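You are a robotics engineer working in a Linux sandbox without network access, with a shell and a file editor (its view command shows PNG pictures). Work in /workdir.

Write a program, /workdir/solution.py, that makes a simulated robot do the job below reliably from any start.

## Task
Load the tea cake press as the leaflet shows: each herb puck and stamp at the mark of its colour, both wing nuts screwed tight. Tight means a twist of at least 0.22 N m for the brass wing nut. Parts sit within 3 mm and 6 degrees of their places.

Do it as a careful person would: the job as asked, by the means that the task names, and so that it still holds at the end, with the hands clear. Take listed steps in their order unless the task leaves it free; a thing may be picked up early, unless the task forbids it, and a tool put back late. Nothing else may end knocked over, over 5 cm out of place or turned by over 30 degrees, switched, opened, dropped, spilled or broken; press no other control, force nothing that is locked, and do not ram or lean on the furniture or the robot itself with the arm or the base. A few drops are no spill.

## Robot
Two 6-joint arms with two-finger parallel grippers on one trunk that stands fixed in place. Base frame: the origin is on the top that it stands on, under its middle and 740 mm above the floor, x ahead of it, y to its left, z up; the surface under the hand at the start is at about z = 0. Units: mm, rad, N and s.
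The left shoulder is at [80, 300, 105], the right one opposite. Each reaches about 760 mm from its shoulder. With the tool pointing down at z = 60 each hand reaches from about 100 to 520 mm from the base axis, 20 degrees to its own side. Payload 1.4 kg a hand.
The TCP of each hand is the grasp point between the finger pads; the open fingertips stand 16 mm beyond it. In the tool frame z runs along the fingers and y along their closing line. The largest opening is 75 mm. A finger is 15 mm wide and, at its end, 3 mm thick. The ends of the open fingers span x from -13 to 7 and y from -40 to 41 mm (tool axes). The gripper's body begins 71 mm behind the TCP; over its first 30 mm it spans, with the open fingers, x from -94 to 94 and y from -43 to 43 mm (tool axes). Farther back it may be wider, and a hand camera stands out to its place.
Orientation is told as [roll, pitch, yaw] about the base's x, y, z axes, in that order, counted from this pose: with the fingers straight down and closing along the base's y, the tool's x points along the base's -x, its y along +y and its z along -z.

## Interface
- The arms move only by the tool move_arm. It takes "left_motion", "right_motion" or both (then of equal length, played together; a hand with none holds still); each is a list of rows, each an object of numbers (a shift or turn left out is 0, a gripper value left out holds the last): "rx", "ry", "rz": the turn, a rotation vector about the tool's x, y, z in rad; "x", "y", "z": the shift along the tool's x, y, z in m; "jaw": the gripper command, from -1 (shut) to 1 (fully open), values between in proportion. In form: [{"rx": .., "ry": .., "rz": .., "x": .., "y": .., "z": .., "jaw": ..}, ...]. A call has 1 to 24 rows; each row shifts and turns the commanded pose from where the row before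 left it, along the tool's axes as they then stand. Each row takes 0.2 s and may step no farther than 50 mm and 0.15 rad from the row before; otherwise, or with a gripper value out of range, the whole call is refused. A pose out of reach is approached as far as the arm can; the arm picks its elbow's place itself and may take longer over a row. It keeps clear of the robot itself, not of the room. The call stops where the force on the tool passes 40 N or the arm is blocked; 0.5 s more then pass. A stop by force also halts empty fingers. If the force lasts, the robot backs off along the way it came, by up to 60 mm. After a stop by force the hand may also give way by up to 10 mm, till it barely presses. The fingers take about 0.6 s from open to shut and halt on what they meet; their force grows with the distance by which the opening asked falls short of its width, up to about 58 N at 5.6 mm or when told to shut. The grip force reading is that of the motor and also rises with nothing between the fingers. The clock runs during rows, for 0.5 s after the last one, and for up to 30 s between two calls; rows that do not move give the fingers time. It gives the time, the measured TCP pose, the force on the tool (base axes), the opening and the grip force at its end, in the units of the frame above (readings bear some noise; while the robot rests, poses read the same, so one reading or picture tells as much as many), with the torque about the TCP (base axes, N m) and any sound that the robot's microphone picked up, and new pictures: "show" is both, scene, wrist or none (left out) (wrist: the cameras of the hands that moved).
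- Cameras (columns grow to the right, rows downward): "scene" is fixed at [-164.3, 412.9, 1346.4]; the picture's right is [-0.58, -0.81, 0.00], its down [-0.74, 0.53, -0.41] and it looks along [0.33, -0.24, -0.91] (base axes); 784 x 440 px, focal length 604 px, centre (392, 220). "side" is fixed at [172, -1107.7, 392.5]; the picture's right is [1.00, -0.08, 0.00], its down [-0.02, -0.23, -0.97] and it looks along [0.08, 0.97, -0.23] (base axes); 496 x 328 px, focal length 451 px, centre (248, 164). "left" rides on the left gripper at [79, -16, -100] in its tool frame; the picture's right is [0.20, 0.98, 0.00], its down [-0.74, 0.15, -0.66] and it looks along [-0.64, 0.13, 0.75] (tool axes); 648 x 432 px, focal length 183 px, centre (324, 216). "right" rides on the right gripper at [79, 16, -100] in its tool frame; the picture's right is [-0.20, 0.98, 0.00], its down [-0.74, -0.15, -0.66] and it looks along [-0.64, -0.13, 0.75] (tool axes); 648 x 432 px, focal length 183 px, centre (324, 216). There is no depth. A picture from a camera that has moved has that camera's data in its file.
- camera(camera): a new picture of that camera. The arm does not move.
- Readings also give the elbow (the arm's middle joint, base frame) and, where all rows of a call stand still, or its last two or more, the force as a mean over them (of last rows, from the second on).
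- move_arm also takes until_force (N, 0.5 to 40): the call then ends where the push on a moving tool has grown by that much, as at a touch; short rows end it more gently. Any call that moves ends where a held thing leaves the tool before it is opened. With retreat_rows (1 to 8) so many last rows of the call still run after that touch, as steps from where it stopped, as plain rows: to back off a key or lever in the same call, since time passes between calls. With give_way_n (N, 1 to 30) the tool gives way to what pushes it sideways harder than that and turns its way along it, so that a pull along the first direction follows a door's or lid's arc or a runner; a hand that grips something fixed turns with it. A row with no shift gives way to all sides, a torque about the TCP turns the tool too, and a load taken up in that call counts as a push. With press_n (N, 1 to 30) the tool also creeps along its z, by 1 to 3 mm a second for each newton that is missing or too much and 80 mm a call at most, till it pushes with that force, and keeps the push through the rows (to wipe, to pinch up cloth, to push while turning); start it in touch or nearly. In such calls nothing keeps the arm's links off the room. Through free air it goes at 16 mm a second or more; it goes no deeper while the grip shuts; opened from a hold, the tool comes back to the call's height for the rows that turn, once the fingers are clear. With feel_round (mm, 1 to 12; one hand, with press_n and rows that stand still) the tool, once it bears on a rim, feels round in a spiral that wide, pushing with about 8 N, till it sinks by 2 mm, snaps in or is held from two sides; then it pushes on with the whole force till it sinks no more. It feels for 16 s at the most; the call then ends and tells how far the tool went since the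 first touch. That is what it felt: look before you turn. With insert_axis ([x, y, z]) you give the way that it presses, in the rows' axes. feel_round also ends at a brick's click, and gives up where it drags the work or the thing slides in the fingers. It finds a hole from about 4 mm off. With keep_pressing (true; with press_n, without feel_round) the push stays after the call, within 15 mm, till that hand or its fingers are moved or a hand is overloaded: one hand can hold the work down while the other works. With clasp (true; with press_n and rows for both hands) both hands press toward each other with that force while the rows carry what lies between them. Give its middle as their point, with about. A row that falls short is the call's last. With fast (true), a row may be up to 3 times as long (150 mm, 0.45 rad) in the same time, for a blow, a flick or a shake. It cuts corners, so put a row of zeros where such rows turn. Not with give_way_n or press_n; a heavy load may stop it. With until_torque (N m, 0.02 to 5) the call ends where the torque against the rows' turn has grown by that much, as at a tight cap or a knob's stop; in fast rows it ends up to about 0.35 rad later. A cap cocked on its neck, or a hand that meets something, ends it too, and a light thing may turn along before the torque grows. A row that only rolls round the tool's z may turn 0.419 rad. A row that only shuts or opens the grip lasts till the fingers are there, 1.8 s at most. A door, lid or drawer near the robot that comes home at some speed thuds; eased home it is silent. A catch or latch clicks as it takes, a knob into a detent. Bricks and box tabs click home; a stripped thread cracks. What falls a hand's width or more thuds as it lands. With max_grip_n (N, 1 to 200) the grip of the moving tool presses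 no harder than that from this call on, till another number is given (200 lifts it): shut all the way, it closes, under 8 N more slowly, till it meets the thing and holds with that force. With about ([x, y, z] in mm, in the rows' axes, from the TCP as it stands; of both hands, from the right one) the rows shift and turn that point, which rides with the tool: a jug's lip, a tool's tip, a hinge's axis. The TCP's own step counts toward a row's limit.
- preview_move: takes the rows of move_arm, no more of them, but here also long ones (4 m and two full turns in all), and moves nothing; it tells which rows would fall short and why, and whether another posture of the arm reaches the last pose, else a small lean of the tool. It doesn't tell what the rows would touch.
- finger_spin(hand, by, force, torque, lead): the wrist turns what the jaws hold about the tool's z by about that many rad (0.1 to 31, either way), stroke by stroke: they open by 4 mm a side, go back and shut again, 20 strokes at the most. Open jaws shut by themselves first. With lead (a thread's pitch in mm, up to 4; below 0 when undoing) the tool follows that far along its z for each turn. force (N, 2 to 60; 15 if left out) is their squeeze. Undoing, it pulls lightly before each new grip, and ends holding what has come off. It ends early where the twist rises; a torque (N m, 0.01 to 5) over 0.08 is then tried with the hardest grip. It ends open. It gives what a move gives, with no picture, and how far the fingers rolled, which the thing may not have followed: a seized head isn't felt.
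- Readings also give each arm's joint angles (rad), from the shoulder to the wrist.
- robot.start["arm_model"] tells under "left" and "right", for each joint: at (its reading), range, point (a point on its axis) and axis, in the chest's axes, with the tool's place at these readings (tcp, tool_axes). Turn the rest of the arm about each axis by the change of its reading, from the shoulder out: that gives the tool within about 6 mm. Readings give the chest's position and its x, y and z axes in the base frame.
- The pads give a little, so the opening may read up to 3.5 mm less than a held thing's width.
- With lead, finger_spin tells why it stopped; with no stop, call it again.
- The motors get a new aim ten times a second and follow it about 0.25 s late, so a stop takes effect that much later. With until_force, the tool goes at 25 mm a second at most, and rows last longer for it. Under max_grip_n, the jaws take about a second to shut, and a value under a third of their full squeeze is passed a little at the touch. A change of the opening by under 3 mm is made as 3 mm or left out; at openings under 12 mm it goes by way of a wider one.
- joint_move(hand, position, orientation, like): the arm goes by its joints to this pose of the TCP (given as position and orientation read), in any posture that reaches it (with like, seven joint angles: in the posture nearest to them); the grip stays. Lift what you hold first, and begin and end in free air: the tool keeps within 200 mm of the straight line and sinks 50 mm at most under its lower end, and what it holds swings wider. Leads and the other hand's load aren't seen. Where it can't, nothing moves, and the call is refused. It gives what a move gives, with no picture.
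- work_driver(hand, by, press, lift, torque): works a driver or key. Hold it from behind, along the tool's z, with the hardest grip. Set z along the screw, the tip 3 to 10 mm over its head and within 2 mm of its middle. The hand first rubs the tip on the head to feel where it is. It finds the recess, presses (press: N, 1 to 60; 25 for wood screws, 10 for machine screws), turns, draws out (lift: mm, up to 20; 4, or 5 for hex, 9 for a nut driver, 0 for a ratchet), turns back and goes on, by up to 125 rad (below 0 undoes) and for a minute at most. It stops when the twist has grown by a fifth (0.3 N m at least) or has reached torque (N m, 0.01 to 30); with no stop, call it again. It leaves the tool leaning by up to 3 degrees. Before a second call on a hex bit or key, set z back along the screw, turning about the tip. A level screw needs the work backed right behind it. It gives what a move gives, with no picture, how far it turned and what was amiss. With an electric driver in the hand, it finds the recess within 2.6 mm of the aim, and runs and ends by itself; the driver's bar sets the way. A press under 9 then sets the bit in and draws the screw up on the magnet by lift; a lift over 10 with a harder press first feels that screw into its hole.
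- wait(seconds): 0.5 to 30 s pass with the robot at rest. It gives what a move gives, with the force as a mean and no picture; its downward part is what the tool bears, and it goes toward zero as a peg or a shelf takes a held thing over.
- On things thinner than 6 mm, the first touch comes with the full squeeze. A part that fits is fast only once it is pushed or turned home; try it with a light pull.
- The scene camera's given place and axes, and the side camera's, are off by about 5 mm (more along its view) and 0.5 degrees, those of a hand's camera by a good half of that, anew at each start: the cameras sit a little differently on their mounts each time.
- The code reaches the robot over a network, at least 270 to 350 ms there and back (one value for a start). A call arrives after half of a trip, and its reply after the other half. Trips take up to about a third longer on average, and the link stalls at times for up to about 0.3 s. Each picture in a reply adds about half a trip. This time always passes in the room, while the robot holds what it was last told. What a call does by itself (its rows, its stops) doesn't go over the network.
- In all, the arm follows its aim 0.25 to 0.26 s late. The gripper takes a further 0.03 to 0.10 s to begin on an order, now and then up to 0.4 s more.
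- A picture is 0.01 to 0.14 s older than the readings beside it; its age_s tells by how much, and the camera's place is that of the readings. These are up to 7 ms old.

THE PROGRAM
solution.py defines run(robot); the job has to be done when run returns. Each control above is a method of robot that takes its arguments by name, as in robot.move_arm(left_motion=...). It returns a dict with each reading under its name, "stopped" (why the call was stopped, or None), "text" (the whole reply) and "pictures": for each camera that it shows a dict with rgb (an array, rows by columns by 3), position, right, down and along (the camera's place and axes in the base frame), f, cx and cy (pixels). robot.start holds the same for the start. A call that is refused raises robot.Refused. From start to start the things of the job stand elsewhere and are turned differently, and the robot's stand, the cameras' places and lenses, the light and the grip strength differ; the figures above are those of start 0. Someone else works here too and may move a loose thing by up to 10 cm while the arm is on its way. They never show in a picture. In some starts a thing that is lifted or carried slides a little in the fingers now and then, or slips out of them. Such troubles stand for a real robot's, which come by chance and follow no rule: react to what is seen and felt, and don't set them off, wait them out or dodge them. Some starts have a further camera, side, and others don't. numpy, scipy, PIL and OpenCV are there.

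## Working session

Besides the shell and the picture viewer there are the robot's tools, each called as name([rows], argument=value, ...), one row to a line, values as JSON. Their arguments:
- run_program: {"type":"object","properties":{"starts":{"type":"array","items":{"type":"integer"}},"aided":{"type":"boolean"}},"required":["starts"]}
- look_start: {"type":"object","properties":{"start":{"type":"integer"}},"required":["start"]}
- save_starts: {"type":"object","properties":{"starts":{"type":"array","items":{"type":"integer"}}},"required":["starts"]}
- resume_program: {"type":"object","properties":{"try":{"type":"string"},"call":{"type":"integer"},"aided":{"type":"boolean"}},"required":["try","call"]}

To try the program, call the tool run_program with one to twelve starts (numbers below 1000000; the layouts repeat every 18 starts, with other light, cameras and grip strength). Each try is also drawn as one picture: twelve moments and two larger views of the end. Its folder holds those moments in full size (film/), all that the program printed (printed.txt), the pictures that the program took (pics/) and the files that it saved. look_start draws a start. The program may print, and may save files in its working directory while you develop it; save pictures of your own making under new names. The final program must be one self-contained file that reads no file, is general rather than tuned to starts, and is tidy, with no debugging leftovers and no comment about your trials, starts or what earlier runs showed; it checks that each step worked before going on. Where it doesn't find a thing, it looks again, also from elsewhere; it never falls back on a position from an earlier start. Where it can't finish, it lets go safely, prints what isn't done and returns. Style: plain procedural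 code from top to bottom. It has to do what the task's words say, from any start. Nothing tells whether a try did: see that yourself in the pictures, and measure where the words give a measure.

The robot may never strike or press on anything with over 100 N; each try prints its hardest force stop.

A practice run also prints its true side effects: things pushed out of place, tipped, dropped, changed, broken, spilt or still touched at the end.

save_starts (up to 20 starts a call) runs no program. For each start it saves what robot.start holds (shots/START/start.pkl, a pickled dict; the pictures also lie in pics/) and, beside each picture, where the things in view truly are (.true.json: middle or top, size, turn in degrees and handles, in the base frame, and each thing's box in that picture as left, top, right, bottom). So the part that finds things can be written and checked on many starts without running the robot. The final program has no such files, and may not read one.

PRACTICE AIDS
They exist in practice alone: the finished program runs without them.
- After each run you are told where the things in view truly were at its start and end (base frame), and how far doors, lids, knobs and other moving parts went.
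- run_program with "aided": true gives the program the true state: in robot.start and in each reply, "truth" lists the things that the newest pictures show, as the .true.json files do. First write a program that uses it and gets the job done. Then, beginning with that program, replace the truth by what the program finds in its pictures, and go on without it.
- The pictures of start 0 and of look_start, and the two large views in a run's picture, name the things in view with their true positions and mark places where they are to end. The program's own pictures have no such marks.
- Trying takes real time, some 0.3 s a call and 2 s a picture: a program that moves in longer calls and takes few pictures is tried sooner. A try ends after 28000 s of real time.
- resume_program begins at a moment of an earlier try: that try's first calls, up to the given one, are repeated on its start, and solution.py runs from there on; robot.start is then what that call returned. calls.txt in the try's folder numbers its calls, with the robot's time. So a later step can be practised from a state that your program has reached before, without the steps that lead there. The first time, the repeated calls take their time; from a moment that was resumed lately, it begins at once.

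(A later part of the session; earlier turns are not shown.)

```bash
cd /workdir; cat src/c_arms.py src/d_look.py
```

```text
# ---------------------------------------------------------------- the arms and their errors

JOINTS = [0, 1, 3, 4, 5, 6]
OFFSET_SPREAD = np.radians([0.8, 0.8, 0.8, 2.4, 2.4, 2.4])
PLAY_SPREAD = np.radians([0.25, 0.2, 0.25, 0.35, 0.3, 0.3])
STAND_SPREAD = np.array([9, 7, 4, 0.008, 0.008, 0.005])
MOUNT_SPREAD = np.array([2.5, 2.5, 2.5, 0.005, 0.005, 0.005])


def read_pose(reply, hand):
    roll, pitch, yaw = reply[hand + "_orientation"]
    return pose(reply[hand + "_position"], (0, 0, yaw)) @ pose(rotation=(0, pitch, 0)) \
        @ pose(rotation=(roll, 0, 0)) @ FINGERS_DOWN


def make_arm(start, hand, slots):
    """An arm's geometry and state. offsets, play, stand and mount are its slots in the filter."""
    model, chest = start["arm_model"][hand], np.array(start["chest position"])
    points, axes = np.array(model["point"])[JOINTS] + chest, np.array(model["axis"])[JOINTS]
    axes /= norm(axes, axis=1, keepdims=True)
    twists = np.zeros((6, 4, 4))
    twists[:, :3, :3], twists[:, :3, 3] = np.cross(np.eye(3), axes[:, None]), np.cross(points, axes)
    tool = read_pose(start, hand)
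    angles = np.array(start[hand + "_joint angles"])[JOINTS]
    return SimpleNamespace(hand=hand, points=points, axes=axes, twists=twists, at=angles, tool=tool,
                           limits=np.array(model["range"])[JOINTS], foot=pose((*points[0, :2], 0)),
                           camera=inv(tool) @ make_view(start["pictures"][hand]).camera,
                           offsets=slots[0], play=slots[1], stand=slots[2], mount=slots[3],
                           angles=angles, read=tool, gap=start[hand + "_finger_gap"], part=None, grip=None)


def forward(arm, angles):
    """The tool's poses and Jacobians for rows of joint angles."""
    turned = (np.atleast_2d(angles) - arm.at)[:, :, None, None]
    joints = np.eye(4) + np.sin(turned) * arm.twists + (1 - np.cos(turned)) * (arm.twists @ arm.twists)
    frames = [joints[:, 0]]
    for k in range(1, 6):
        frames.append(frames[-1] @ joints[:, k])
    tools, frames = frames[-1] @ arm.tool, np.stack(frames, axis=1)
    axes = (frames[..., :3, :3] @ arm.axes[..., None])[..., 0]
    points = (frames[..., :3, :3] @ arm.points[..., None])[..., 0] + frames[..., :3, 3]
    return tools, np.concatenate([np.cross(axes, tools[:, None, :3, 3] - points), axes], axis=2).transpose(0, 2, 1)


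def bearing(arm, places):
    """The direction from the arm's foot to poses."""
    return np.arctan2(places[..., 1, 3] - arm.foot[1, 3], places[..., 0, 3] - arm.foot[0, 3])


def inverse(arm, tools):
    """Joint angles for tool poses; a pose out of reach gives NaN."""
    tools = np.reshape(tools, (-1, 4, 4))
    angles = np.tile([0.0, 0.2, 1.1, 1.3, 1.57, 0.0], (len(tools), 1))
    angles[:, 0] = arm.axes[0, 2] * bearing(arm, tools)
    angles[:, 5] = arm.axes[5, 2] * wrap(np.arctan2(-tools[:, 1, 0], -tools[:, 0, 0]) - bearing(arm, tools))
    scale = np.array([1, 1, 1, 200, 200, 200])[:, None]
    for _ in range(14):
        now, slopes = forward(arm, angles)
        twist = np.cross(now[:, :3, :3], tools[:, :3, :3], axis=1).sum(axis=2) / 2
        misses, slopes = np.c_[tools[:, :3, 3] - now[:, :3, 3], twist][..., None] * scale, slopes * scale
        if np.abs(misses).max() < 0.01:
            break
        across = slopes.transpose(0, 2, 1)
        steps = np.linalg.solve(across @ slopes + 30 * np.eye(6), across @ misses)[..., 0]
        angles += steps * 0.5 / np.maximum(np.abs(steps).max(axis=1, keepdims=True), 0.5)
    return np.where(np.abs(misses).max(axis=1) < 0.5, angles, np.nan)


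def make_job(robot):
    """The state of the job. guess and doubt are the mean and the covariance of the Kalman filter:
    each arm's joint offsets, joint play, stand and camera mount, then x, y and yaw of each landmark."""
    parts = [SimpleNamespace(kind=kind, colour=colour, place=None, lost=True, seated=False)
             for kind, colours in (("ring", [None] * 3), ("puck", COLOURS), ("stamp", COLOURS), ("beam", [None]),
                                   ("collar", [None] * 2), ("nut", [None] * 2)) for colour in colours]
    landmarks = [SimpleNamespace(kind=kind, colour=None, place=None, slot=48 + 3 * i + np.arange(3), missed=0,
                                 sighted=False)
                 for i, kind in enumerate(("bed", "board", "board"))]
    spread = np.r_[np.tile(np.r_[OFFSET_SPREAD, PLAY_SPREAD, STAND_SPREAD, MOUNT_SPREAD], 2), np.ones(9)]
    return SimpleNamespace(robot=robot, reply=robot.start, parts=parts, landmarks=landmarks, bed=landmarks[0],
                           arms=[make_arm(robot.start, *each) for each in zip(HANDS, np.arange(48).reshape(2, 4, 6))],
                           seated={}, marks=np.zeros((3, 3)), guess=np.zeros(len(spread)), doubt=np.diag(spread ** 2))


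def joint_error(job, arm):
    return job.guess[arm.offsets] + job.guess[arm.play]


def stand_of(job, arm):
    return arm.foot @ from_step(job.guess[arm.stand]) @ inv(arm.foot)


def tools_at(job, arm, angles):
    """Where the tool truly is at rows of joint readings, as far as the filter knows."""
    return stand_of(job, arm) @ forward(arm, angles + joint_error(job, arm))[0]


def tool_of(job, arm):
    return tools_at(job, arm, arm.angles)[0]


def angles_for(job, arm, tools):
    """The joint readings that put the tool at true poses, and how far they stay inside their ranges."""
    angles = inverse(arm, inv(stand_of(job, arm)) @ tools) - joint_error(job, arm)
    return angles, np.nan_to_num(np.minimum(angles - arm.limits[:, 0], arm.limits[:, 1] - angles).min(axis=1), nan=-1)


def mount_of(job, arm):
    return arm.camera @ from_step(job.guess[arm.mount])


def note(job, reply):
    """Take in a reply's readings. What is known of a joint's play fades as the joint turns."""
    job.reply = reply
    for arm in job.arms:
        arm.read, arm.gap = read_pose(reply, arm.hand), reply[arm.hand + "_finger_gap"]
        angles = inverse(arm, arm.read)[0]
        if not norm(angles - np.array(reply[arm.hand + "_joint angles"])[JOINTS]) < 0.02:
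            angles = np.array(reply[arm.hand + "_joint angles"])[JOINTS]
        kept = np.ones(len(job.guess))
        kept[arm.play] = np.exp(-np.abs(angles - arm.angles) / 0.3 - 0.05 * (np.abs(angles - arm.angles).max() > 0.001))
        job.guess, job.doubt = kept * job.guess, kept[:, None] * job.doubt * kept
        job.doubt[arm.play, arm.play] += (1 - kept[arm.play] ** 2) * PLAY_SPREAD ** 2
        arm.angles = angles


def carried(place, origin, twists):
    """The steps of a thing, in its own frame, that twists (shift at origin, turn) in the outer frame give it."""
    back = place[:3, :3].T
    return np.vstack([back @ (twists[:3] + np.cross(twists[3:], place[:3, 3] - origin, axis=0)), back @ twists[3:]])


def mount_slopes(job, arm, place):
    """How a thing at this pose (tool frame) seems to step as the filter's values grow."""
    slopes = np.zeros((6, len(job.guess)))
    slopes[:, arm.mount] = -carried(inv(mount_of(job, arm)) @ place, np.zeros(3), np.eye(6))
    return slopes


def landmark_slopes(job, arm, landmark):
    tools, jacobians = forward(arm, arm.angles + joint_error(job, arm))
    place = inv(stand_of(job, arm)) @ landmark.place
    slopes = mount_slopes(job, arm, inv(tools[0]) @ place)
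    slopes[:, arm.offsets] = slopes[:, arm.play] = -carried(place, tools[0, :3, 3], jacobians[0])
    slopes[:, arm.stand] = -carried(landmark.place, arm.foot[:3, 3], np.eye(6))
    slopes[:, landmark.slot] = carried(landmark.place, landmark.place[:3, 3], np.eye(6)[:, [0, 1, 5]])
    return slopes


def learn(job, slopes, spread, fit):
    """Update the filter by a fit that began at its prediction. Parts move along with the nearest landmark."""
    pull, information = job.doubt @ slopes.T, 0.3 * fit.information
    job.guess = job.guess + pull @ np.linalg.solve(spread, fit.step)
    job.doubt = job.doubt - pull @ np.linalg.solve(np.eye(6) + information @ spread, information) @ pull.T
    job.doubt = (job.doubt + job.doubt.T) / 2
    known = [landmark for landmark in job.landmarks if landmark.place is not None]
    riders = [(part, min(known, key=lambda landmark: apart(landmark.place, part.place)))
              for part in job.parts if part.place is not None]
    for landmark in known:
        x, y, yaw = job.guess[landmark.slot]
        change = upright(x, y, 0, yaw) @ inv(landmark.place)
        for thing in [landmark] + [part for part, nearest in riders if nearest is landmark]:
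            thing.place = change @ thing.place


def set_landmark(job, landmark, place):
    landmark.place, landmark.missed = upright(*place[:2, 3], 0, heading(place)), 0
    job.guess[landmark.slot] = *place[:2, 3], heading(place)
    job.doubt[landmark.slot], job.doubt[:, landmark.slot] = 0, 0
    job.doubt[landmark.slot, landmark.slot] = np.square((10, 10, 0.03))


# ---------------------------------------------------------------- keeping track of things

RADIUS = dict(ring=23.0, puck=17.5, stamp=18.0, beam=14.0, collar=11.0, nut=14.0, bed=48.0, board=98.0)
GOOD_FIT = 0.45


def floor_under(job, points):
    """The height of the table, the board or the bed under each point."""
    heights = np.zeros(len(points))
    for landmark in job.landmarks:
        half, top = ((120, 48), BED_TOP) if landmark is job.bed else ((133, 98), BOARD_TOP)
        if landmark.place is not None:
            heights[(np.abs(apply(inv(landmark.place), points)[:, :2]) < half).all(axis=1)] = top
    return heights


def floor_at(job, place):
    return floor_under(job, place[None, :3, 3])[0]


def known_things(job):
    return [part for part in job.parts if not part.lost] + [job.bed] * (job.bed.place is not None)


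def in_hand(job, part):
    return any(arm.part is part for arm in job.arms)


def hand_view(job, arm):
    """The hand camera's newest picture, with all that may hide things in it."""
    view = make_view(job.reply["pictures"][arm.hand])
    aim(job, arm, view)
    return view


def aim(job, arm, view):
    view.camera = tool_of(job, arm) @ mount_of(job, arm)
    view.blocks = []
    for each in job.arms:
        tool = tool_of(job, each)
        view.blocks.append((tool, gripper_solids(round(each.gap)), None))
        if each.part is not None:
            each.part.place = tool @ each.grip
    view.blocks += [(thing.place, SHAPES[thing.kind].solids, thing) for thing in known_things(job)
                    if apart(thing.place, view.camera) < 450]


def shown(view, thing):
    """The share of a thing's outline that should show in a view."""
    return seen_edges(view, thing.kind, thing, [], inv(view.camera) @ thing.place)[3]


def learn_mount(job, arm, view):
    """Find how the camera sits on the hand from the fingertips in its picture."""
    slopes = mount_slopes(job, arm, np.eye(4))
    spread = slopes @ job.doubt @ slopes.T + np.diag(np.square([0.1, 0.1, 0.1, 0.002, 0.002, 0.002]))
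    fit = fit_edges(view, lambda _: fingertip_edges(arm.gap), inv(mount_of(job, arm)), spread)
    trace("mount", arm.hand, fit.support, fit.step)
    if fit.support > 0.6:
        learn(job, slopes, spread, fit)
    aim(job, arm, view)


def sight_landmark(job, arm, view, landmark):
    """Correct the filter by a landmark's edges. Tells whether the landmark was where it should be."""
    slopes = landmark_slopes(job, arm, landmark)
    spread = slopes @ job.doubt @ slopes.T + np.diag(np.square([0.1, 0.1, 0.1, 0.001, 0.001, 0.0005]))
    riders = [part for part in job.seated.values() if part.kind in ("ring", "beam") and landmark is job.bed]
    fit = fit_edges(view, partial(seen_edges, view, landmark.kind, landmark, riders), inv(view.camera) @ landmark.place, spread)
    trace("landmark", landmark.kind, fit.support, fit.visible, fit.step @ np.linalg.solve(spread, fit.step), fit.step)
    landmark.missed = fit.support < 0.42
    if not landmark.missed:
        learn(job, slopes, spread, fit)
        aim(job, arm, view)
        landmark.sighted = True
    return not landmark.missed


def sight_part(job, view, part):
    """Refit a part that stands somewhere. Tells how good the fit is."""
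    fit = fit_thing(view, part.kind, part.colour, part.place, (2.5, 2.5, 1.0, 0.02, 0.02, 0.06), part)
    trace("part", part.kind, part.colour, fit.match, fit.paint, fit.visible, fit.step)
    if fit.match > 0.38:
        part.place = fit.place
    return fit.match


def ground_match(job, view, kind, place):
    """How well the ground round a part looks like the table, board or bed that should be there."""
    points = apply(place, along(oblong(128, 24, 0), 10)[0] if kind == "beam" else circle(RADIUS[kind] + 8, 0, 24))
    points[:, 2] = floor_under(job, points)
    eye = apply(inv(place), view.camera[:3, 3])
    points = points[~np.any([hidden(apply(inv(place), points), eye, body, 2) for body in SHAPES[kind].solids], axis=0)]
    seen = apply(inv(view.camera), points)
    clear = in_sight(view, seen, None)
    if clear.sum() < 4:
        return 0.0
    rgb = sample(view.rgb, project(view, seen[clear]))[0]
    wood, coloured = colour_match(rgb, "warm"), colour_match(rgb, "coloured")
    return np.mean(np.where(points[clear, 2] == 0, wood, (1 - wood) * (1 - coloured)))


def fit_candidate(job, view, kind, colour, guess):
    """Fit a part to a spot that the search gave for a part on a board."""
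    ray = guess[:3, 3] + (0, 0, SHAPES[kind].top) - view.camera[:3, 3]
    guess = pose(ray * (floor_at(job, guess) - BOARD_TOP) / ray[2]) @ guess
    spread = (3, 3, 1.5, 0.04, 0.04, 0.03 if kind == "beam" else 0.1)
    fit = fit_thing(view, kind, colour, guess, spread, yaws=np.arange(0, np.pi, 0.15) if kind == "nut" else None)
    fit.ground = ground_match(job, view, kind, fit.place)
    fit.quality *= ramp(fit.ground, 0.4, 0.7) * ramp(fit.visible, 0.4, 0.7)
    if kind == "puck" and fit.quality > GOOD_FIT and fit_thing(view, "stamp", colour, fit.place, spread).quality > fit.quality - 0.1:
        fit.quality = 0.0
    return fit


def overlap(kind, place, thing):
    spot = (inv(thing.place) @ place)[:2, 3]
    if thing.kind in ("beam", "bed"):
        spot[0] = max(abs(spot[0]) - 120 + RADIUS[thing.kind], 0)
    return norm(spot) < 0.8 * (RADIUS[kind] + RADIUS[thing.kind])


def discover(job, view):
    """Search a view for the parts whose places are not known."""
    wanted = [part for part in job.parts if part.lost]
    fits = [(fit_candidate(job, view, kind, colour, guess), kind, colour)
            for kind, colour in dict.fromkeys((part.kind, part.colour) for part in wanted)
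            for guess in candidates(view, kind, colour, BOARD_TOP, 3 if colour or kind == "beam" else 8)]
    for fit, kind, colour in sorted(fits, key=lambda entry: -entry[0].quality):
        part = next((part for part in wanted if (part.kind, part.colour) == (kind, colour) and part.lost), None)
        free = not any(overlap(kind, fit.place, thing) for thing in known_things(job))
        if fit.quality > 0.2:
            trace("candidate", kind, colour, fit.quality, fit.paint, fit.visible, fit.place[:3, 3], free, part is not None, fit.ground)
        if part is not None and free and fit.quality > GOOD_FIT:
            part.place, part.lost = fit.place, False


def discover_landmarks(job, view):
    for kind in ("bed", "board"):
        wanted = [landmark for landmark in job.landmarks if landmark.kind == kind and landmark.place is None]
        guesses = candidates(view, kind, None, 0, 4) if wanted else []
        fits = [fit_thing(view, kind, None, guess, (8, 8, 8, 0.02, 0.02, 0.06)) for guess in guesses]
        for fit in sorted(fits, key=lambda fit: -fit.quality):
            free = all(apart(fit.place, other.place) > 140 for other in job.landmarks if other.place is not None)
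            trace("landmark candidate", kind, fit.support, fit.paint, fit.place[:3, 3], free)
            if wanted and free and fit.quality > GOOD_FIT:
                set_landmark(job, wanted.pop(0), fit.place)


def observe(job, arm):
    """Take in the hand camera's newest picture: first the landmarks, then what the hand holds, then the parts."""
    view = hand_view(job, arm)
    tool = tool_of(job, arm)
    for landmark in sorted((each for each in job.landmarks if each.place is not None), key=lambda each: apart(each.place, tool)):
        if apart(landmark.place, tool) < 230 and shown(view, landmark) > (0.12 if landmark is job.bed else 0.25):
            if sight_landmark(job, arm, view, landmark) and landmark is job.bed:
                read_marks(job, view)
    gone = []
    for part in job.parts:
        if not (part.lost or part.seated or in_hand(job, part)) and apart(part.place, tool) < 130 \
                and shown(view, part) > 0.55 and sight_part(job, view, part) < 0.33:
            part.lost = True
            gone.append(part)
    if gone:
        aim(job, arm, view)
        discover(job, view)
    return view
```

```bash
cd /workdir; cat src/e_move.py src/f_survey.py src/g_grasp.py
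```

```text
# ---------------------------------------------------------------- moving

HIGH, LOW = 170.0, 105.0
HAND_CAMERA = slab(45, 45, -165, -78, 65)
FIXTURES = np.vstack([circle(radius, z, 24, x, y) for x, y, radius, top in ((0, 0, 65, 330), (60, 300, 55, 150), (60, -300, 55, 150))
                      for z in range(0, top, 25)])


def obstacles(job, ignore=()):
    """Points on everything that stands in the work area."""
    held = [arm.part for arm in job.arms]
    return np.vstack([FIXTURES] + [apply(thing.place, SHAPES[thing.kind].hull) for thing in job.parts + [job.bed]
                                   if thing.place is not None and not any(thing is other for other in [*held, *ignore])])


def distance_to(solids, places, points):
    """For each pose of the solids, about how far they stay from the points."""
    nearest = np.full(len(places), 60.0)
    for i, place in enumerate(places):
        local = apply(inv(place), points[np.abs(points[:, :2] - place[:2, 3]).max(axis=1) < 170])
        for body in solids:
            nearest[i] = (local @ body.planes[:, :3].T + body.planes[:, 3]).max(axis=1).min(initial=nearest[i])
    return nearest


def clearance(tools, gap, points):
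    return distance_to(gripper_solids(round(gap)) + [HAND_CAMERA], tools, points)


def front_edge(job):
    """The leaflet stands behind the bed and the boards; this is the x up to which the table is free."""
    return max(apply(landmark.place, SHAPES[landmark.kind].hull)[:, 0].max()
               for landmark in job.landmarks if landmark.place is not None)


def overhang(job, tools):
    """How far the hand reaches past the plane in which the leaflet may lean."""
    corners = np.vstack([body.vertices for body in gripper_solids(50) + [HAND_CAMERA]])
    points = corners @ tools[:, :3, :3].transpose(0, 2, 1) + tools[:, None, :3, 3]
    return (points[..., 0] - 0.3 * points[..., 2]).max(axis=1) - front_edge(job) - 20


def leaned(job, arm, tools):
    """Joint readings for the poses, each leaned outward about the pads as little as it takes to be in reach."""
    tools = np.array(tools).reshape(-1, 4, 4)
    for _ in range(25):
        angles, room = angles_for(job, arm, tools)
        if room.min() > 0.015:
            return angles
        for i in np.flatnonzero(room <= 0.015):
            direction, pads = bearing(arm, tools[i]), pose(apply(tools[i], (0, 0, PAD)))
            lean = min(0.022 - room[i], 0.04) * np.array([np.sin(direction), -np.cos(direction), 0])
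            tools[i] = pads @ pose(rotation=lean) @ inv(pads) @ tools[i]
    raise Mishap(f"the {arm.hand} arm cannot reach there")


def rows_through(arm, waypoints, stride, swing=0.14):
    """Rows that take the arm from where it is through joint readings."""
    rows, before, start = [], arm.read, arm.angles
    for end in waypoints:
        samples = forward(arm, np.linspace(start, end, 7))[0]
        steps = np.array([to_step(inv(a) @ b) for a, b in zip(samples, samples[1:])])
        count = int(6 * max(norm(steps[:, :3], axis=1).max() / stride, norm(steps[:, 3:], axis=1).max() / swing)) + 1
        for after in forward(arm, np.linspace(start, end, count + 1)[1:])[0]:
            step = to_step(inv(before) @ after) / (1000, 1000, 1000, 1, 1, 1)
            rows.append(dict(zip(("x", "y", "z", "rx", "ry", "rz"), step.tolist())))
            before = after
        start = end
    return rows


def lose(job, arm):
    part, arm.part = arm.part, None
    x, y = (tool_of(job, arm) @ arm.grip)[:2, 3]
    part.place, part.lost = upright(x, y, BOARD_TOP, heading(tool_of(job, arm))), True
    raise Mishap(f"the {part.kind} slipped out of the fingers")


def play(job, arm, rows, picture=False, **options):
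    """Send rows to an arm. Tells why the arm stopped early, if it did."""
    rows = rows + [{}] * picture
    while rows:
        batch, rows = rows[:24], rows[24:]
        show = "wrist" if picture and not rows else "none"
        try:
            note(job, job.robot.move_arm(**{arm.hand + "_motion": batch}, show=show, **options))
        except job.robot.Refused as refusal:
            raise Mishap(f"a move was refused ({refusal})") from None
        if arm.part is not None and ("left the tool" in (job.reply["stopped"] or "") or arm.gap < GRIP_WIDTH[arm.part.kind] - 7):
            lose(job, arm)
        if job.reply["stopped"]:
            return job.reply["stopped"]
    return None


def jaw(gap):
    return dict(jaw=float(np.clip(2 * gap / FULL_GAP - 1, -1, 1)))


def line(a, b, spacing=30.0):
    """Poses along the straight way from a to b."""
    step = to_step(inv(a) @ b)
    count = int(max(norm(step[:3]) / spacing, norm(step[3:]) / 0.25)) + 1
    return np.array([a @ from_step(step * (i + 1) / count) for i in range(count)])


def move(job, arm, goal, picture=False, stride=40.0, **options):
    """Go straight to a true pose."""
    rows = rows_through(arm, leaned(job, arm, line(tool_of(job, arm), goal)), stride)
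    return play(job, arm, rows, picture, **options)


def crossing(job, arm, start, end, height):
    """Joint readings that swing the hand from over one pose to over another."""
    ends = leaned(job, arm, [lifted(tool, max(height - tool[2, 3], 0)) for tool in (start, end)])
    tools = tools_at(job, arm, np.linspace(*ends, int(np.abs(ends[1] - ends[0]).max() / 0.2) + 2))
    tools[:, 2, 3] = np.linspace(tools[0, 2, 3], tools[-1, 2, 3], len(tools))
    return leaned(job, arm, tools)


def travel(job, arm, goal, picture=False, gap=None):
    """Rise, swing over at the lowest height that clears everything, and come down to a true pose."""
    make_way(job, arm, goal)
    start, points = tool_of(job, arm), obstacles(job)
    for height in np.linspace(LOW, HIGH, 4) if job.bed.sighted else [HIGH]:
        over = crossing(job, arm, start, goal, height)
        tools = tools_at(job, arm, np.vstack([np.linspace(a, b, 4) for a, b in zip(over, over[1:])]))
        room = clearance(tools, max(arm.gap, gap or 0), points).min()
        if arm.part is not None:
            room = min(room, distance_to(SHAPES[arm.part.kind].solids, tools @ arm.grip, points).min())
        if room > 16:
            break
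    rise = leaned(job, arm, line(start, lifted(start, max(height - start[2, 3], 0))))
    fall = leaned(job, arm, line(lifted(goal, max(height - goal[2, 3], 0)), goal))
    rows = rows_through(arm, np.vstack([rise, over[1:], fall]), 32 if arm.part else 45)
    if gap is not None:
        rows[len(rise) - 1].update(jaw(gap))
    stopped = play(job, arm, rows, picture)
    if stopped:
        raise Mishap(f"the {arm.hand} arm was stopped on its way ({stopped})")


def facing(arm, x, y, z, twist=0.0):
    """The pose with the fingers down at a point, turned away from the arm's foot."""
    return upright(x, y, z, bearing(arm, pose((x, y, z))) + twist) @ FINGERS_DOWN


def park(job, arm):
    goal = facing(arm, 250, 1.15 * arm.foot[1, 3], HIGH)
    if apart(tool_of(job, arm), goal) > 30:
        travel(job, arm, goal)


def make_way(job, arm, goal):
    """Take the other hand aside if this one is going near it."""
    other = job.arms[arm is job.arms[0]]
    if np.sign(arm.foot[1, 3]) * (goal[1, 3] - tool_of(job, other)[1, 3]) < 280:
        park(job, other)


# ---------------------------------------------------------------- the survey

def nearest_arm(job, place):
    return min(job.arms, key=lambda arm: apart(arm.foot, place))


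def look_from(job, arm, x, y, twist=0.0):
    """Look down on a point of the table from as high as the hand gets."""
    offset = np.array([x, y]) - arm.foot[:2, 3]
    spot = arm.foot[:2, 3] + offset * np.clip(norm(offset), 175, 340) / norm(offset)
    travel(job, arm, facing(arm, *spot, HIGH, twist), picture=True, gap=FULL_GAP)
    return observe(job, arm)


def find_landmarks(job):
    """Find the bed and the boards in the scene picture; move the arms if they are in the way."""
    discover_landmarks(job, make_view(job.reply["pictures"]["scene"]))
    for reach, swing in ((175, 0.0), (200, 1.1), (200, -0.5)):
        if all(landmark.place is not None for landmark in job.landmarks):
            return
        for arm in job.arms:
            x, y = arm.foot[:2, 3]
            discover_landmarks(job, look_from(job, arm, x + reach * np.cos(swing), y + reach * np.sin(swing) * np.sign(y)))
        discover_landmarks(job, make_view(job.robot.camera(camera="scene")["pictures"]["scene"]))
    if job.bed.place is None:
        raise Stuck("the press bed was not found")


def survey(job):
    for arm in job.arms:
        learn_mount(job, arm, hand_view(job, arm))
    find_landmarks(job)
    for landmark in job.landmarks[::-1]:
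        if landmark.place is not None:
            arm = nearest_arm(job, landmark.place)
            view = look_from(job, arm, *landmark.place[:2, 3])
            learn_mount(job, arm, view)
            discover(job, view)


def search(job, parts):
    """Look from one place after another till one of these parts is found."""
    spots = [(part.place[0, 3] + dx, part.place[1, 3] + dy) for part in parts if part.place is not None
             for dx, dy in ((-30, 0), (-60, 70), (-60, -70))]
    spots += [(board.place[0, 3] - 50, board.place[1, 3] + dy) for dy in (70, -70)
              for board in job.landmarks[1:] if board.place is not None]
    spots += [(x, y) for x in (170, 320) for y in range(-420, 600, 125)]
    for x, y in spots:
        if not all(part.lost for part in parts):
            return
        discover(job, look_from(job, nearest_arm(job, pose((x, y, 0))), x, y))
    if all(part.lost for part in parts):
        raise Stuck(f"the {parts[0].kind} was not found")


# ---------------------------------------------------------------- picking up

TIP_HEIGHT = dict(ring=17.0, puck=7.0, stamp=20.0, beam=3.5, collar=3.5, nut=3.5)
SQUEEZE = dict(ring=35, puck=6, stamp=40, beam=58, collar=40, nut=40)
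PITCHES = (0.0, -0.12, -0.24, -0.36, 0.12)
ALL_ROUND = np.radians(np.arange(0, 360, 10))


def grasp(kind, pitch):
    """The tool's pose in the frame of a part that it holds."""
    return pose((0, 0, TIP_HEIGHT[kind] + TIP - PAD), (0, pitch, 0)) @ FINGERS_DOWN @ pose((0, 0, -PAD))


def best_turn(job, arm, place, hold, yaws, gap, rise, ignore):
    """The handiest turn of a hold about a pose's axis, and what speaks against it.
    The hand has to rise this far from there without leaning."""
    tools = np.array([place @ upright(0, 0, 0, yaw) @ hold for yaw in yaws])
    angles, room = angles_for(job, arm, tools)
    room = np.minimum(room, angles_for(job, arm, lifted(tools, rise))[1])
    costs, fine = np.full(len(tools), np.inf), room > 0.04
    if fine.any():
        space = clearance(tools[fine], gap, obstacles(job, ignore))
        costs[fine] = (2 * ramp(room[fine], 0.25, 0.04) ** 2 + 4 * ramp(space, 12, 0) ** 2 + 3 * np.maximum(1.5 - space, 0)
                       + 0.1 * np.maximum(overhang(job, tools[fine]), 0) + 0.3 * np.abs(angles[fine, 5]))
    return yaws[costs.argmin()], costs.min()


def plan_pick(job, arm, part, goal, entry):
    """The cheapest (cost, hold, opening) that picks a part up and also suits the pose where it is to go."""
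    plans = []
    for pitch in PITCHES:
        hold = grasp(part.kind, pitch)
        yaws = (0.0, np.pi) if part.kind in ("beam", "nut") else ALL_ROUND
        yaw, cost, gap = min(((*best_turn(job, arm, part.place, hold, yaws, GRIP_WIDTH[part.kind] + margin, 25, [part]),
                               GRIP_WIDTH[part.kind] + margin) for margin in (18, 9)), key=lambda each: each[1] - 0.05 * each[2])
        if np.isfinite(cost):
            cost += best_turn(job, arm, goal, hold, place_turns(part), GRIP_WIDTH[part.kind] + 7, entry + 8, [part])[1]
        plans.append((cost + 3 * abs(pitch), upright(0, 0, 0, yaw) @ hold, gap))
    return min(plans, key=lambda plan: plan[0])


def place_turns(part):
    return (0.0, np.pi) if part.kind == "beam" else ALL_ROUND


def settle(job, arm, goal, tolerance):
    """Go to a pose, and go again while the readings say that friction left the hand short of it."""
    for _ in range(4):
        stopped = move(job, arm, goal, stride=15)
        if stopped or norm((inv(goal) @ tool_of(job, arm))[:3, 3]) < tolerance:
            return stopped
    return None


def squared_grip(grip):
    """A part's pose in the tool's frame once the pads have centred and squared it."""
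    return pose((grip[0, 3], 0, grip[2, 3]), (0, np.arctan2(grip[0, 2], grip[2, 2]), 0))


def sight_held(job, arm, view):
    """Refit the part in the hand, which may have slid."""
    part, tool = arm.part, tool_of(job, arm)
    near, far = (fit_thing(view, part.kind, part.colour, tool @ arm.grip, spread, part)
                 for spread in ((1.0, 0.4, 0.8, 0.008, 0.025, 0.015), (4, 0.6, 4, 0.015, 0.12, 0.02)))
    fit = far if far.match > near.match + 0.07 and far.visible > 0.45 else near
    trace("held", part.kind, near.match, far.match, fit.paint, fit.visible, near.step, far.step)
    if fit.match > 0.22:
        part.place, arm.grip = fit.place, inv(tool) @ fit.place


def pick(job, arm, part, hold, gap):
    """Pick a part up, looking again on the way down."""
    above, planned = HEIGHT[part.kind] - TIP_HEIGHT[part.kind], part.place
    tool = planned @ hold
    for go, height in ((partial(travel, gap=gap), 24), (move, 4)):
        go(job, arm, lifted(tool, above + height), picture=True)
        observe(job, arm)
        if part.lost or apart(part.place, planned) > 12:
            raise Mishap(f"the {part.kind} is not where it was")
        tool, planned = part.place @ inv(planned) @ tool, part.place
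    settle(job, arm, tool, 1.2)
    play(job, arm, [jaw(0)], max_grip_n=SQUEEZE[part.kind])
    trace("gripped", part.kind, arm.gap, to_step(inv(tool) @ tool_of(job, arm)))
    if abs(arm.gap - GRIP_WIDTH[part.kind] + 1) > 4:
        play(job, arm, [jaw(gap)])
        raise Mishap(f"the fingers missed the {part.kind}")
    arm.part, arm.grip = part, squared_grip(inv(tool_of(job, arm)) @ part.place)
    move(job, arm, lifted(tool_of(job, arm), 20), stride=12)


def let_go(job, arm, margin=7.0):
    part, arm.part = arm.part, None
    part.place = tool_of(job, arm) @ arm.grip
    play(job, arm, [jaw(GRIP_WIDTH[part.kind] + margin)])


def look_at_work(job, arm):
    """Take in the newest picture while a part is in the hand."""
    view = observe(job, arm)
    sight_held(job, arm, view)
    return view


def free_spots(job, part, arms):
    """Level, open places for a part that these arms all reach, the best first."""
    grid = np.array([(x, y, 0) for x in range(110, 420, 12) for y in range(-480, 600, 12)], float)
    reach = np.max([norm(grid - arm.foot[:3, 3], axis=1) for arm in arms], axis=0)
    grid, reach = grid[reach < 430], reach[reach < 430]
    floors = np.array([floor_under(job, grid + offset) for offset in circle(RADIUS[part.kind] + 14, 0, 12)])
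    points = obstacles(job, [part])
    room = np.array([(norm(points[:, :2] - spot[:2], axis=1) - 50 * ramp(points[:, 2], 50, 110)).min() for spot in grid])
    scores = (np.minimum(room, 60) - 0.3 * np.maximum(reach - 340, 0) - 0.5 * np.maximum(grid[:, 0] + 70 - front_edge(job), 0)
              - 0.03 * norm(grid - part.place[:3, 3], axis=1))
    level = (np.ptp(floors, axis=0) == 0) & (floors[0] < BED_TOP) & (room > RADIUS[part.kind] + 12)
    return [upright(*grid[i, :2], floors[0, i]) for i in np.argsort(-scores) if level[i]]


def set_down(job, arm, spot):
    """Stand the held part on a free spot."""
    part = arm.part
    yaw, _ = best_turn(job, arm, spot, inv(arm.grip), ALL_ROUND, GRIP_WIDTH[part.kind] + 12, 25, [part])
    spot = spot @ upright(0, 0, 0, yaw)
    travel(job, arm, lifted(spot, 12) @ inv(arm.grip), picture=True)
    look_at_work(job, arm)
    move(job, arm, lifted(spot, -1) @ inv(arm.grip), stride=6)
    let_go(job, arm, 12)
    part.place = upright(*part.place[:2, 3], spot[2, 3], heading(part.place))
    move(job, arm, lifted(tool_of(job, arm), 30), stride=20)


def fetch(job, part, goal, entry):
    """Get a part into a hand that reaches its goal, if need be by way of a spot that both hands reach."""
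    worker = nearest_arm(job, goal)
    plans = [(plan_pick(job, arm, part, goal, entry), arm) for arm in job.arms]
    plan, arm = min(plans, key=lambda each: each[0][0] + 2 * (each[1] is not worker))
    trace("plans", [round(each[0][0], 1) for each in plans])
    giver = nearest_arm(job, part.place)
    if plan[0] > 7 and giver is not worker:
        for spot in free_spots(job, part, job.arms)[:12:3]:
            first = plan_pick(job, giver, part, spot, 10)
            second = plan_pick(job, worker, SimpleNamespace(kind=part.kind, place=spot), goal, entry)
            trace("relay", spot[:3, 3], first[0], second[0])
            if max(first[0], second[0]) < plan[0]:
                pick(job, giver, part, *first[1:])
                set_down(job, giver, spot)
                plan, arm = plan_pick(job, worker, part, goal, entry), worker
                break
    if not np.isfinite(plan[0]):
        raise Stuck(f"the {part.kind} lies where it cannot be gripped")
    pick(job, arm, part, *plan[1:])
    return arm
```

```bash
cd /workdir; cat src/h_insert.py src/i_nuts.py; cat dev.py; cat t_view.py t_held.py; ls runs
```

```text
# ---------------------------------------------------------------- putting a part in its place

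FOOT = dict(ring=18.0, puck=24.0, stamp=40.0, beam=78.0, collar=92.0, nut=106.0)
MOUTH = dict(ring=24.0, puck=52.0, stamp=52.0, beam=POST_TOP, collar=POST_TOP, nut=POST_TOP)
RELEASE = dict(FOOT, puck=47.0, nut=114.5)
NUDGES = ((0, 0), (0, 0), (1.2, 0), (-1.2, 0), (0, 1.2), (0, -1.2))


def goal_of(job, kind, index):
    """Where a part belongs."""
    x = POSTS_X[index] if kind in ("collar", "nut") else 0.0 if kind == "beam" else SEATS_X[index]
    goal = job.bed.place @ pose((x, 0, FOOT[kind]))
    if kind in ("puck", "stamp"):
        goal[:2, 3] = job.seated["ring", index].place[:2, 3]
    return goal


def read_marks(job, view):
    """Add what this view shows of the colours of the bed's three marks."""
    for seat in range(3):
        seen = apply(inv(view.camera) @ job.bed.place, mark_points(seat))
        seen = seen[in_sight(view, seen, job.bed)]
        if len(seen):
            job.marks[seat] += [colour_match(sample(view.rgb, project(view, seen)), colour).sum() for colour in COLOURS]


def mark_colour(job, seat):
    return COLOURS[max(permutations(range(3)), key=lambda order: job.marks[range(3), order].sum())[seat]]


def held_at(job, arm, index, yaw, height):
    """The tool's pose that holds its part over its place, with the part's foot at this height."""
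    kind = arm.part.kind
    return lifted(goal_of(job, kind, index) @ upright(0, 0, 0, yaw), height - FOOT[kind]) @ inv(arm.grip)


def off_place(job, arm, index, yaw):
    """Look at the held part. Gives how far its farthest end is aside of its place, and the height of its foot."""
    view, kind = look_at_work(job, arm), arm.part.kind
    if kind in ("puck", "stamp") and shown(view, job.seated["ring", index]) > 0.3:
        sight_part(job, view, job.seated["ring", index])
    ends = np.array([(x, 0, 0) for x in (POSTS_X if kind == "beam" else [0])])
    misses = apply(inv(goal_of(job, kind, index) @ upright(0, 0, 0, yaw)) @ arm.part.place, ends) - ends
    trace("ERR", to_step(inv(goal_of(job, kind, index) @ upright(0, 0, 0, yaw)) @ arm.part.place))
    return norm(misses[:, :2], axis=1).max(), FOOT[kind] + misses[:, 2].mean()


def insert(job, arm, index):
    """Line the held part up over its place and slide it down till it is home."""
    part, kind = arm.part, arm.part.kind
    yaw, _ = best_turn(job, arm, goal_of(job, kind, index), inv(arm.grip), place_turns(part), GRIP_WIDTH[kind] + 7,
                       MOUTH[kind] - FOOT[kind] + 8, [part])
    travel(job, arm, held_at(job, arm, index, yaw, MOUTH[kind] + 14), picture=True)
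    off_place(job, arm, index, yaw)
    for nudge in NUDGES:
        for _ in range(3):
            move(job, arm, held_at(job, arm, index, yaw, MOUTH[kind] + (6 if kind == "beam" else 4)), picture=True)
            if off_place(job, arm, index, yaw)[0] < 0.8:
                break
        if job.bed.missed:
            raise Mishap("the press bed is not where it was")
        home = pose((*nudge, 0)) @ held_at(job, arm, index, yaw, RELEASE[kind] - 2)
        move(job, arm, home, picture=True, stride=8, until_force=12)
        aside, height = off_place(job, arm, index, yaw)
        trace("inserted", aside, height - RELEASE[kind])
        if height < RELEASE[kind] + (2.0 if kind == "nut" else 3.0) and aside < 4.5:
            return
    raise Mishap(f"the {kind} did not go in")


def sits_right(job, view, part, index):
    """Whether the view shows a part in its place; if it does, the part is entered as seated."""
    goal = goal_of(job, part.kind, index)
    if part.kind == "puck":
        top = apply(goal, field(13, 13, HEIGHT["puck"], 3))
        sight = view.camera[:3, 3] - top
        at_mouth = top + sight * ((MOUTH["puck"] - top[:, 2]) / sight[:, 2])[:, None]
        top = top[(norm(at_mouth[:, :2] - goal[:2, 3], axis=1) < 16) & (norm(top[:, :2] - goal[:2, 3], axis=1) < 15)]
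        seen = apply(inv(view.camera), top)
        seen = seen[in_sight(view, seen, job.seated["ring", index])]
        match = colour_match(sample(view.rgb, project(view, seen)), part.colour).mean() if len(seen) > 3 else 0.0
        trace("sits", part.kind, match, len(seen))
        right = match > 0.35
    else:
        fit = fit_thing(view, part.kind, part.colour, goal, (1, 1, 1.5, 0.015, 0.006, 0.004), part)
        trace("sits", part.kind, fit.match, fit.visible, fit.step)
        right = fit.match > 0.3 and norm(fit.step[:3]) < 3.5
        if part.kind == "ring":
            goal[:2, 3] = fit.place[:2, 3]
    if right:
        part.place, part.lost, part.seated, job.seated[part.kind, index] = goal, False, True, part
    return right


def confirm(job, arm, part, index):
    """Lift the open hand and make sure, if need be from other sides too, that the part sits in its place."""
    part.lost = True
    move(job, arm, lifted(tool_of(job, arm), max(MOUTH[part.kind] + 34 - tool_of(job, arm)[2, 3], 32)), picture=True)
    if sits_right(job, observe(job, arm), part, index):
        return
    for twist in (-0.8, 0.8):
        if sits_right(job, look_from(job, arm, *goal_of(job, part.kind, index)[:2, 3], twist), part, index):
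            return
    raise Mishap(f"the {part.kind} does not sit in its place")


def choose_part(job, kind, index):
    """A free part for this place; it is searched for if none is known."""
    colour = mark_colour(job, index) if kind in ("puck", "stamp") else None
    parts = [part for part in job.parts if (part.kind, part.colour) == (kind, colour) and not part.seated]
    search(job, parts)
    return next(part for part in parts if not part.lost)


def load(job, kind, index):
    """Fetch a part and put it in its place."""
    part = choose_part(job, kind, index)
    arm = fetch(job, part, goal_of(job, kind, index), MOUTH[kind] - FOOT[kind])
    insert(job, arm, index)
    if kind == "nut":
        start_nut(job, arm, index)
    else:
        let_go(job, arm)
        confirm(job, arm, part, index)


# ---------------------------------------------------------------- the wing nuts

THREAD_PITCH = 1.5
NUT_HOLD = grasp("nut", -0.24)
NUT_GAP = 60.0
STROKE_END = -np.pi / 2


def spun(job, arm, nut, angle, lead=0.0, swing=0.14):
    """Rows that swing the hand about a nut's axis; a positive angle is clockwise from above."""
    axis, tool = upright(*nut.place[:3, 3]), tool_of(job, arm)
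    angles = np.linspace(0, angle, int(abs(angle) / (0.93 * swing)) + 2)[1:]
    tools = [axis @ upright(0, 0, -lead * each / (2 * np.pi), -each) @ inv(axis) @ tool for each in angles]
    return rows_through(arm, leaned(job, arm, tools), 45, swing)


def room_to_turn(arm, nut):
    """How far the hand can turn a nut clockwise from where it has gripped it."""
    return wrap(heading(nut.place) - bearing(arm, nut.place) - 0.2) + 0.2 - STROKE_END


def turn_nut(job, arm, nut, angle, rows_before=(), swing=0.14, **options):
    """Turn the gripped nut. Tells whether the twist stopped it."""
    before = heading(tool_of(job, arm))
    stopped = play(job, arm, [*rows_before, *spun(job, arm, nut, angle, THREAD_PITCH, swing)], **options)
    turned = wrap(before - heading(tool_of(job, arm)) - angle / 2) + angle / 2
    nut.place = nut.place @ upright(0, 0, -THREAD_PITCH * turned / (2 * np.pi), -turned)
    nut.turned += turned
    if abs(arm.gap - GRIP_WIDTH["nut"] + 1.5) > 3:
        raise Mishap("the fingers missed the hub of the nut")
    return bool(stopped)


def nut_hold(arm, nut):
    """Turn the nut's frame by half turns to where a stroke is longest. Gives the tool's pose for that grip."""
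    ahead = (heading(nut.place) - bearing(arm, nut.place) - STROKE_END - 0.3) % np.pi + STROKE_END + 0.3
    nut.place = upright(*nut.place[:3, 3], bearing(arm, nut.place) + ahead)
    return nut.place @ NUT_HOLD


def sight_nut(job, arm, nut):
    """Find the height and the turn of a nut on its post in the newest picture."""
    view = observe(job, arm)
    for yaws in (None, np.arange(0, np.pi, 0.12)):
        fit = fit_thing(view, "nut", None, nut.place, (1.5, 1.5, 1.2, 0.004, 0.004, 0.1), nut, yaws)
        trace("nut", fit.match, fit.step, (inv(job.bed.place) @ fit.place)[:3, 3], nut.turned / np.pi)
        if fit.match > 0.35:
            nut.place = upright(*fit.place[:3, 3], heading(fit.place))
            return
    raise Mishap("the nut is not seen on its post")


def swing_back(job, arm, nut):
    """Let go of the nut and swing back round it to the next grip."""
    before = heading(nut.place)
    nut_hold(arm, nut)
    angle = wrap(heading(nut.place) - before - 1) + 1
    play(job, arm, [jaw(NUT_GAP)] + spun(job, arm, nut, -angle, swing=0.4), picture=True, fast=True)
    sight_nut(job, arm, nut)


def stroke(job, arm, nut, most, torque, force=25):
    """Grip the hub and turn it by half a turn at most. Tells whether the twist rose to the torque."""
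    settle(job, arm, nut_hold(arm, nut), 1.5)
    quick = torque < 0.2
    return turn_nut(job, arm, nut, min(room_to_turn(arm, nut), most), [jaw(0)], 0.29 if quick else 0.1,
                    max_grip_n=force, until_torque=torque, fast=quick)


def start_nut(job, arm, index):
    """Start the held nut on its thread and run it down till it is just short of the collar."""
    nut = arm.part
    nut.turned = 0.0
    move(job, arm, lifted(tool_of(job, arm), -1.5))
    nut.place = tool_of(job, arm) @ arm.grip
    turn_nut(job, arm, nut, max(room_to_turn(arm, nut), 0.3), until_torque=0.25)
    arm.part, nut.seated, job.seated["nut", index] = None, True, nut
    swing_back(job, arm, nut)
    while nut.turned < 10.8 * np.pi:
        tight = stroke(job, arm, nut, 11 * np.pi - nut.turned, 0.15)
        swing_back(job, arm, nut)
        if tight:
            break


def reach_nut(job, arm, nut):
    """Bring the open fingers round a nut on its post."""
    travel(job, arm, lifted(nut_hold(arm, nut), 12), picture=True, gap=NUT_GAP)
    sight_nut(job, arm, nut)
    move(job, arm, nut_hold(arm, nut), picture=True)
    sight_nut(job, arm, nut)
import pickle,cv2,numpy as np
np.set_printoptions(precision=2,suppress=True,linewidth=170)
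def loadlog(p):
    L=pickle.load(open(p,'rb'))
    for r in L:
        for q in r.get('pictures',{}).values():
            if q['rgb'].ndim<3: q['rgb']=cv2.imdecode(q['rgb'],1)
    return L
def fmt(w):
    if isinstance(w,(float,np.floating)): return '%.2f'%w
    if isinstance(w,np.ndarray):
        if w.shape==(6,): return '['+' '.join('%.1f'%x for x in w[:3])+' | '+' '.join('%.1f'%np.degrees(x) for x in w[3:])+']'
        return '['+' '.join('%.1f'%x for x in w.ravel())+']'
    return str(w)
def show(*w): print(' '.join(map(fmt,w)))
COL=dict(hawthorn='red',chrysanthemum='yellow',mint='green',red='red',yellow='yellow',green='green')
def tt(t):
    import sol
    k=t['name'].split()[-1]
    return k,COL.get(t['name'].split()[0]) if k in('puck','stamp') else None,sol.upright(*t['centre'][:2],max(0,t['foot_top_z'][0]),np.radians(t['yaw']))
def overlay(job,view,rgb,z=2):
    import sol
    im=cv2.resize(rgb[:,:,::-1],None,fx=z,fy=z,interpolation=cv2.INTER_CUBIC)
    for t in job.parts+job.landmarks:
        if t.place is None: continue
        pl=np.linalg.inv(view.camera)@t.place
        P=sol.outline(t.kind,np.linalg.inv(pl)[:3,3])[0]
        if not len(P): continue
        P=sol.apply(pl,P); P=P[sol.in_sight(view,P,t)]
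        for u in (sol.project(view,P)+.5)*z-.5: cv2.circle(im,(int(u[0]*16),int(u[1]*16)),12,(255,0,255),-1,cv2.LINE_AA,4)
    return im
import sys,pickle,cv2,sol
from sol import *
from dev import *
L=loadlog(f'runs/{sys.argv[1]}/log.pkl'); by={r['call'][0]:r for r in L}
tiles=[]; z=2 if len(sys.argv)<=3 else 1
for n in map(int,sys.argv[2:]):
    r=by[n]; job=pickle.loads(by[n+1]['job']); job.reply=r
    arm=[a for a in job.arms if a.hand in r['pictures']][0]
    v=hand_view(job,arm); rgb=r['pictures'][arm.hand]['rgb']
    im=overlay(job,v,np.uint8(np.clip(rgb*1.2,0,255)),z); cv2.putText(im,str(n),(5,20),0,.7,(0,255,255),2); tiles.append(im)
if len(tiles)>1:
    while len(tiles)%2: tiles.append(tiles[0]*0)
    tiles=[np.hstack(tiles[i:i+2]) for i in range(0,len(tiles),2)]
cv2.imwrite('v/a.png',np.vstack(tiles))
import sys,pickle,cv2,sol
from sol import *
from dev import *
L=loadlog(f'runs/{sys.argv[1]}/log.pkl'); by={r['call'][0]:r for r in L}
tiles=[]
for n in map(int,sys.argv[2:]):
    r=by[n]; job=pickle.loads(by[n+1]['job']); job.reply=r
    arm=[a for a in job.arms if a.hand in r['pictures']][0]
    v=hand_view(job,arm); rgb=r['pictures'][arm.hand]['rgb']; z=4
    im=overlay(job,v,np.uint8(np.clip(rgb*1.25,0,255)),z)
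    c=project(v,apply(inv(mount_of(job,arm)),[[0,0,14]]))[0]*z
    x,y=int(c[0]),int(c[1]); t=im[max(y-210,0):y+210,x-240:x+240].copy()
    t=cv2.resize(t,(480,420)); cv2.putText(t,str(n),(5,20),0,.7,(0,255,255),2); tiles.append(t)
while len(tiles)%3: tiles.append(tiles[0]*0)
cv2.imwrite('v/a.png',np.vstack([np.hstack(tiles[i:i+3]) for i in range(0,len(tiles),3)]))
002_start0
003_start15
003_start4
004_start11
004_start14
004_start7
005_start1
005_start11
005_start2
005_start3
005_start5
005_start8
006_start1
007_start1
008_start1
009_start1
010_start1
011_start1
012_start1
```

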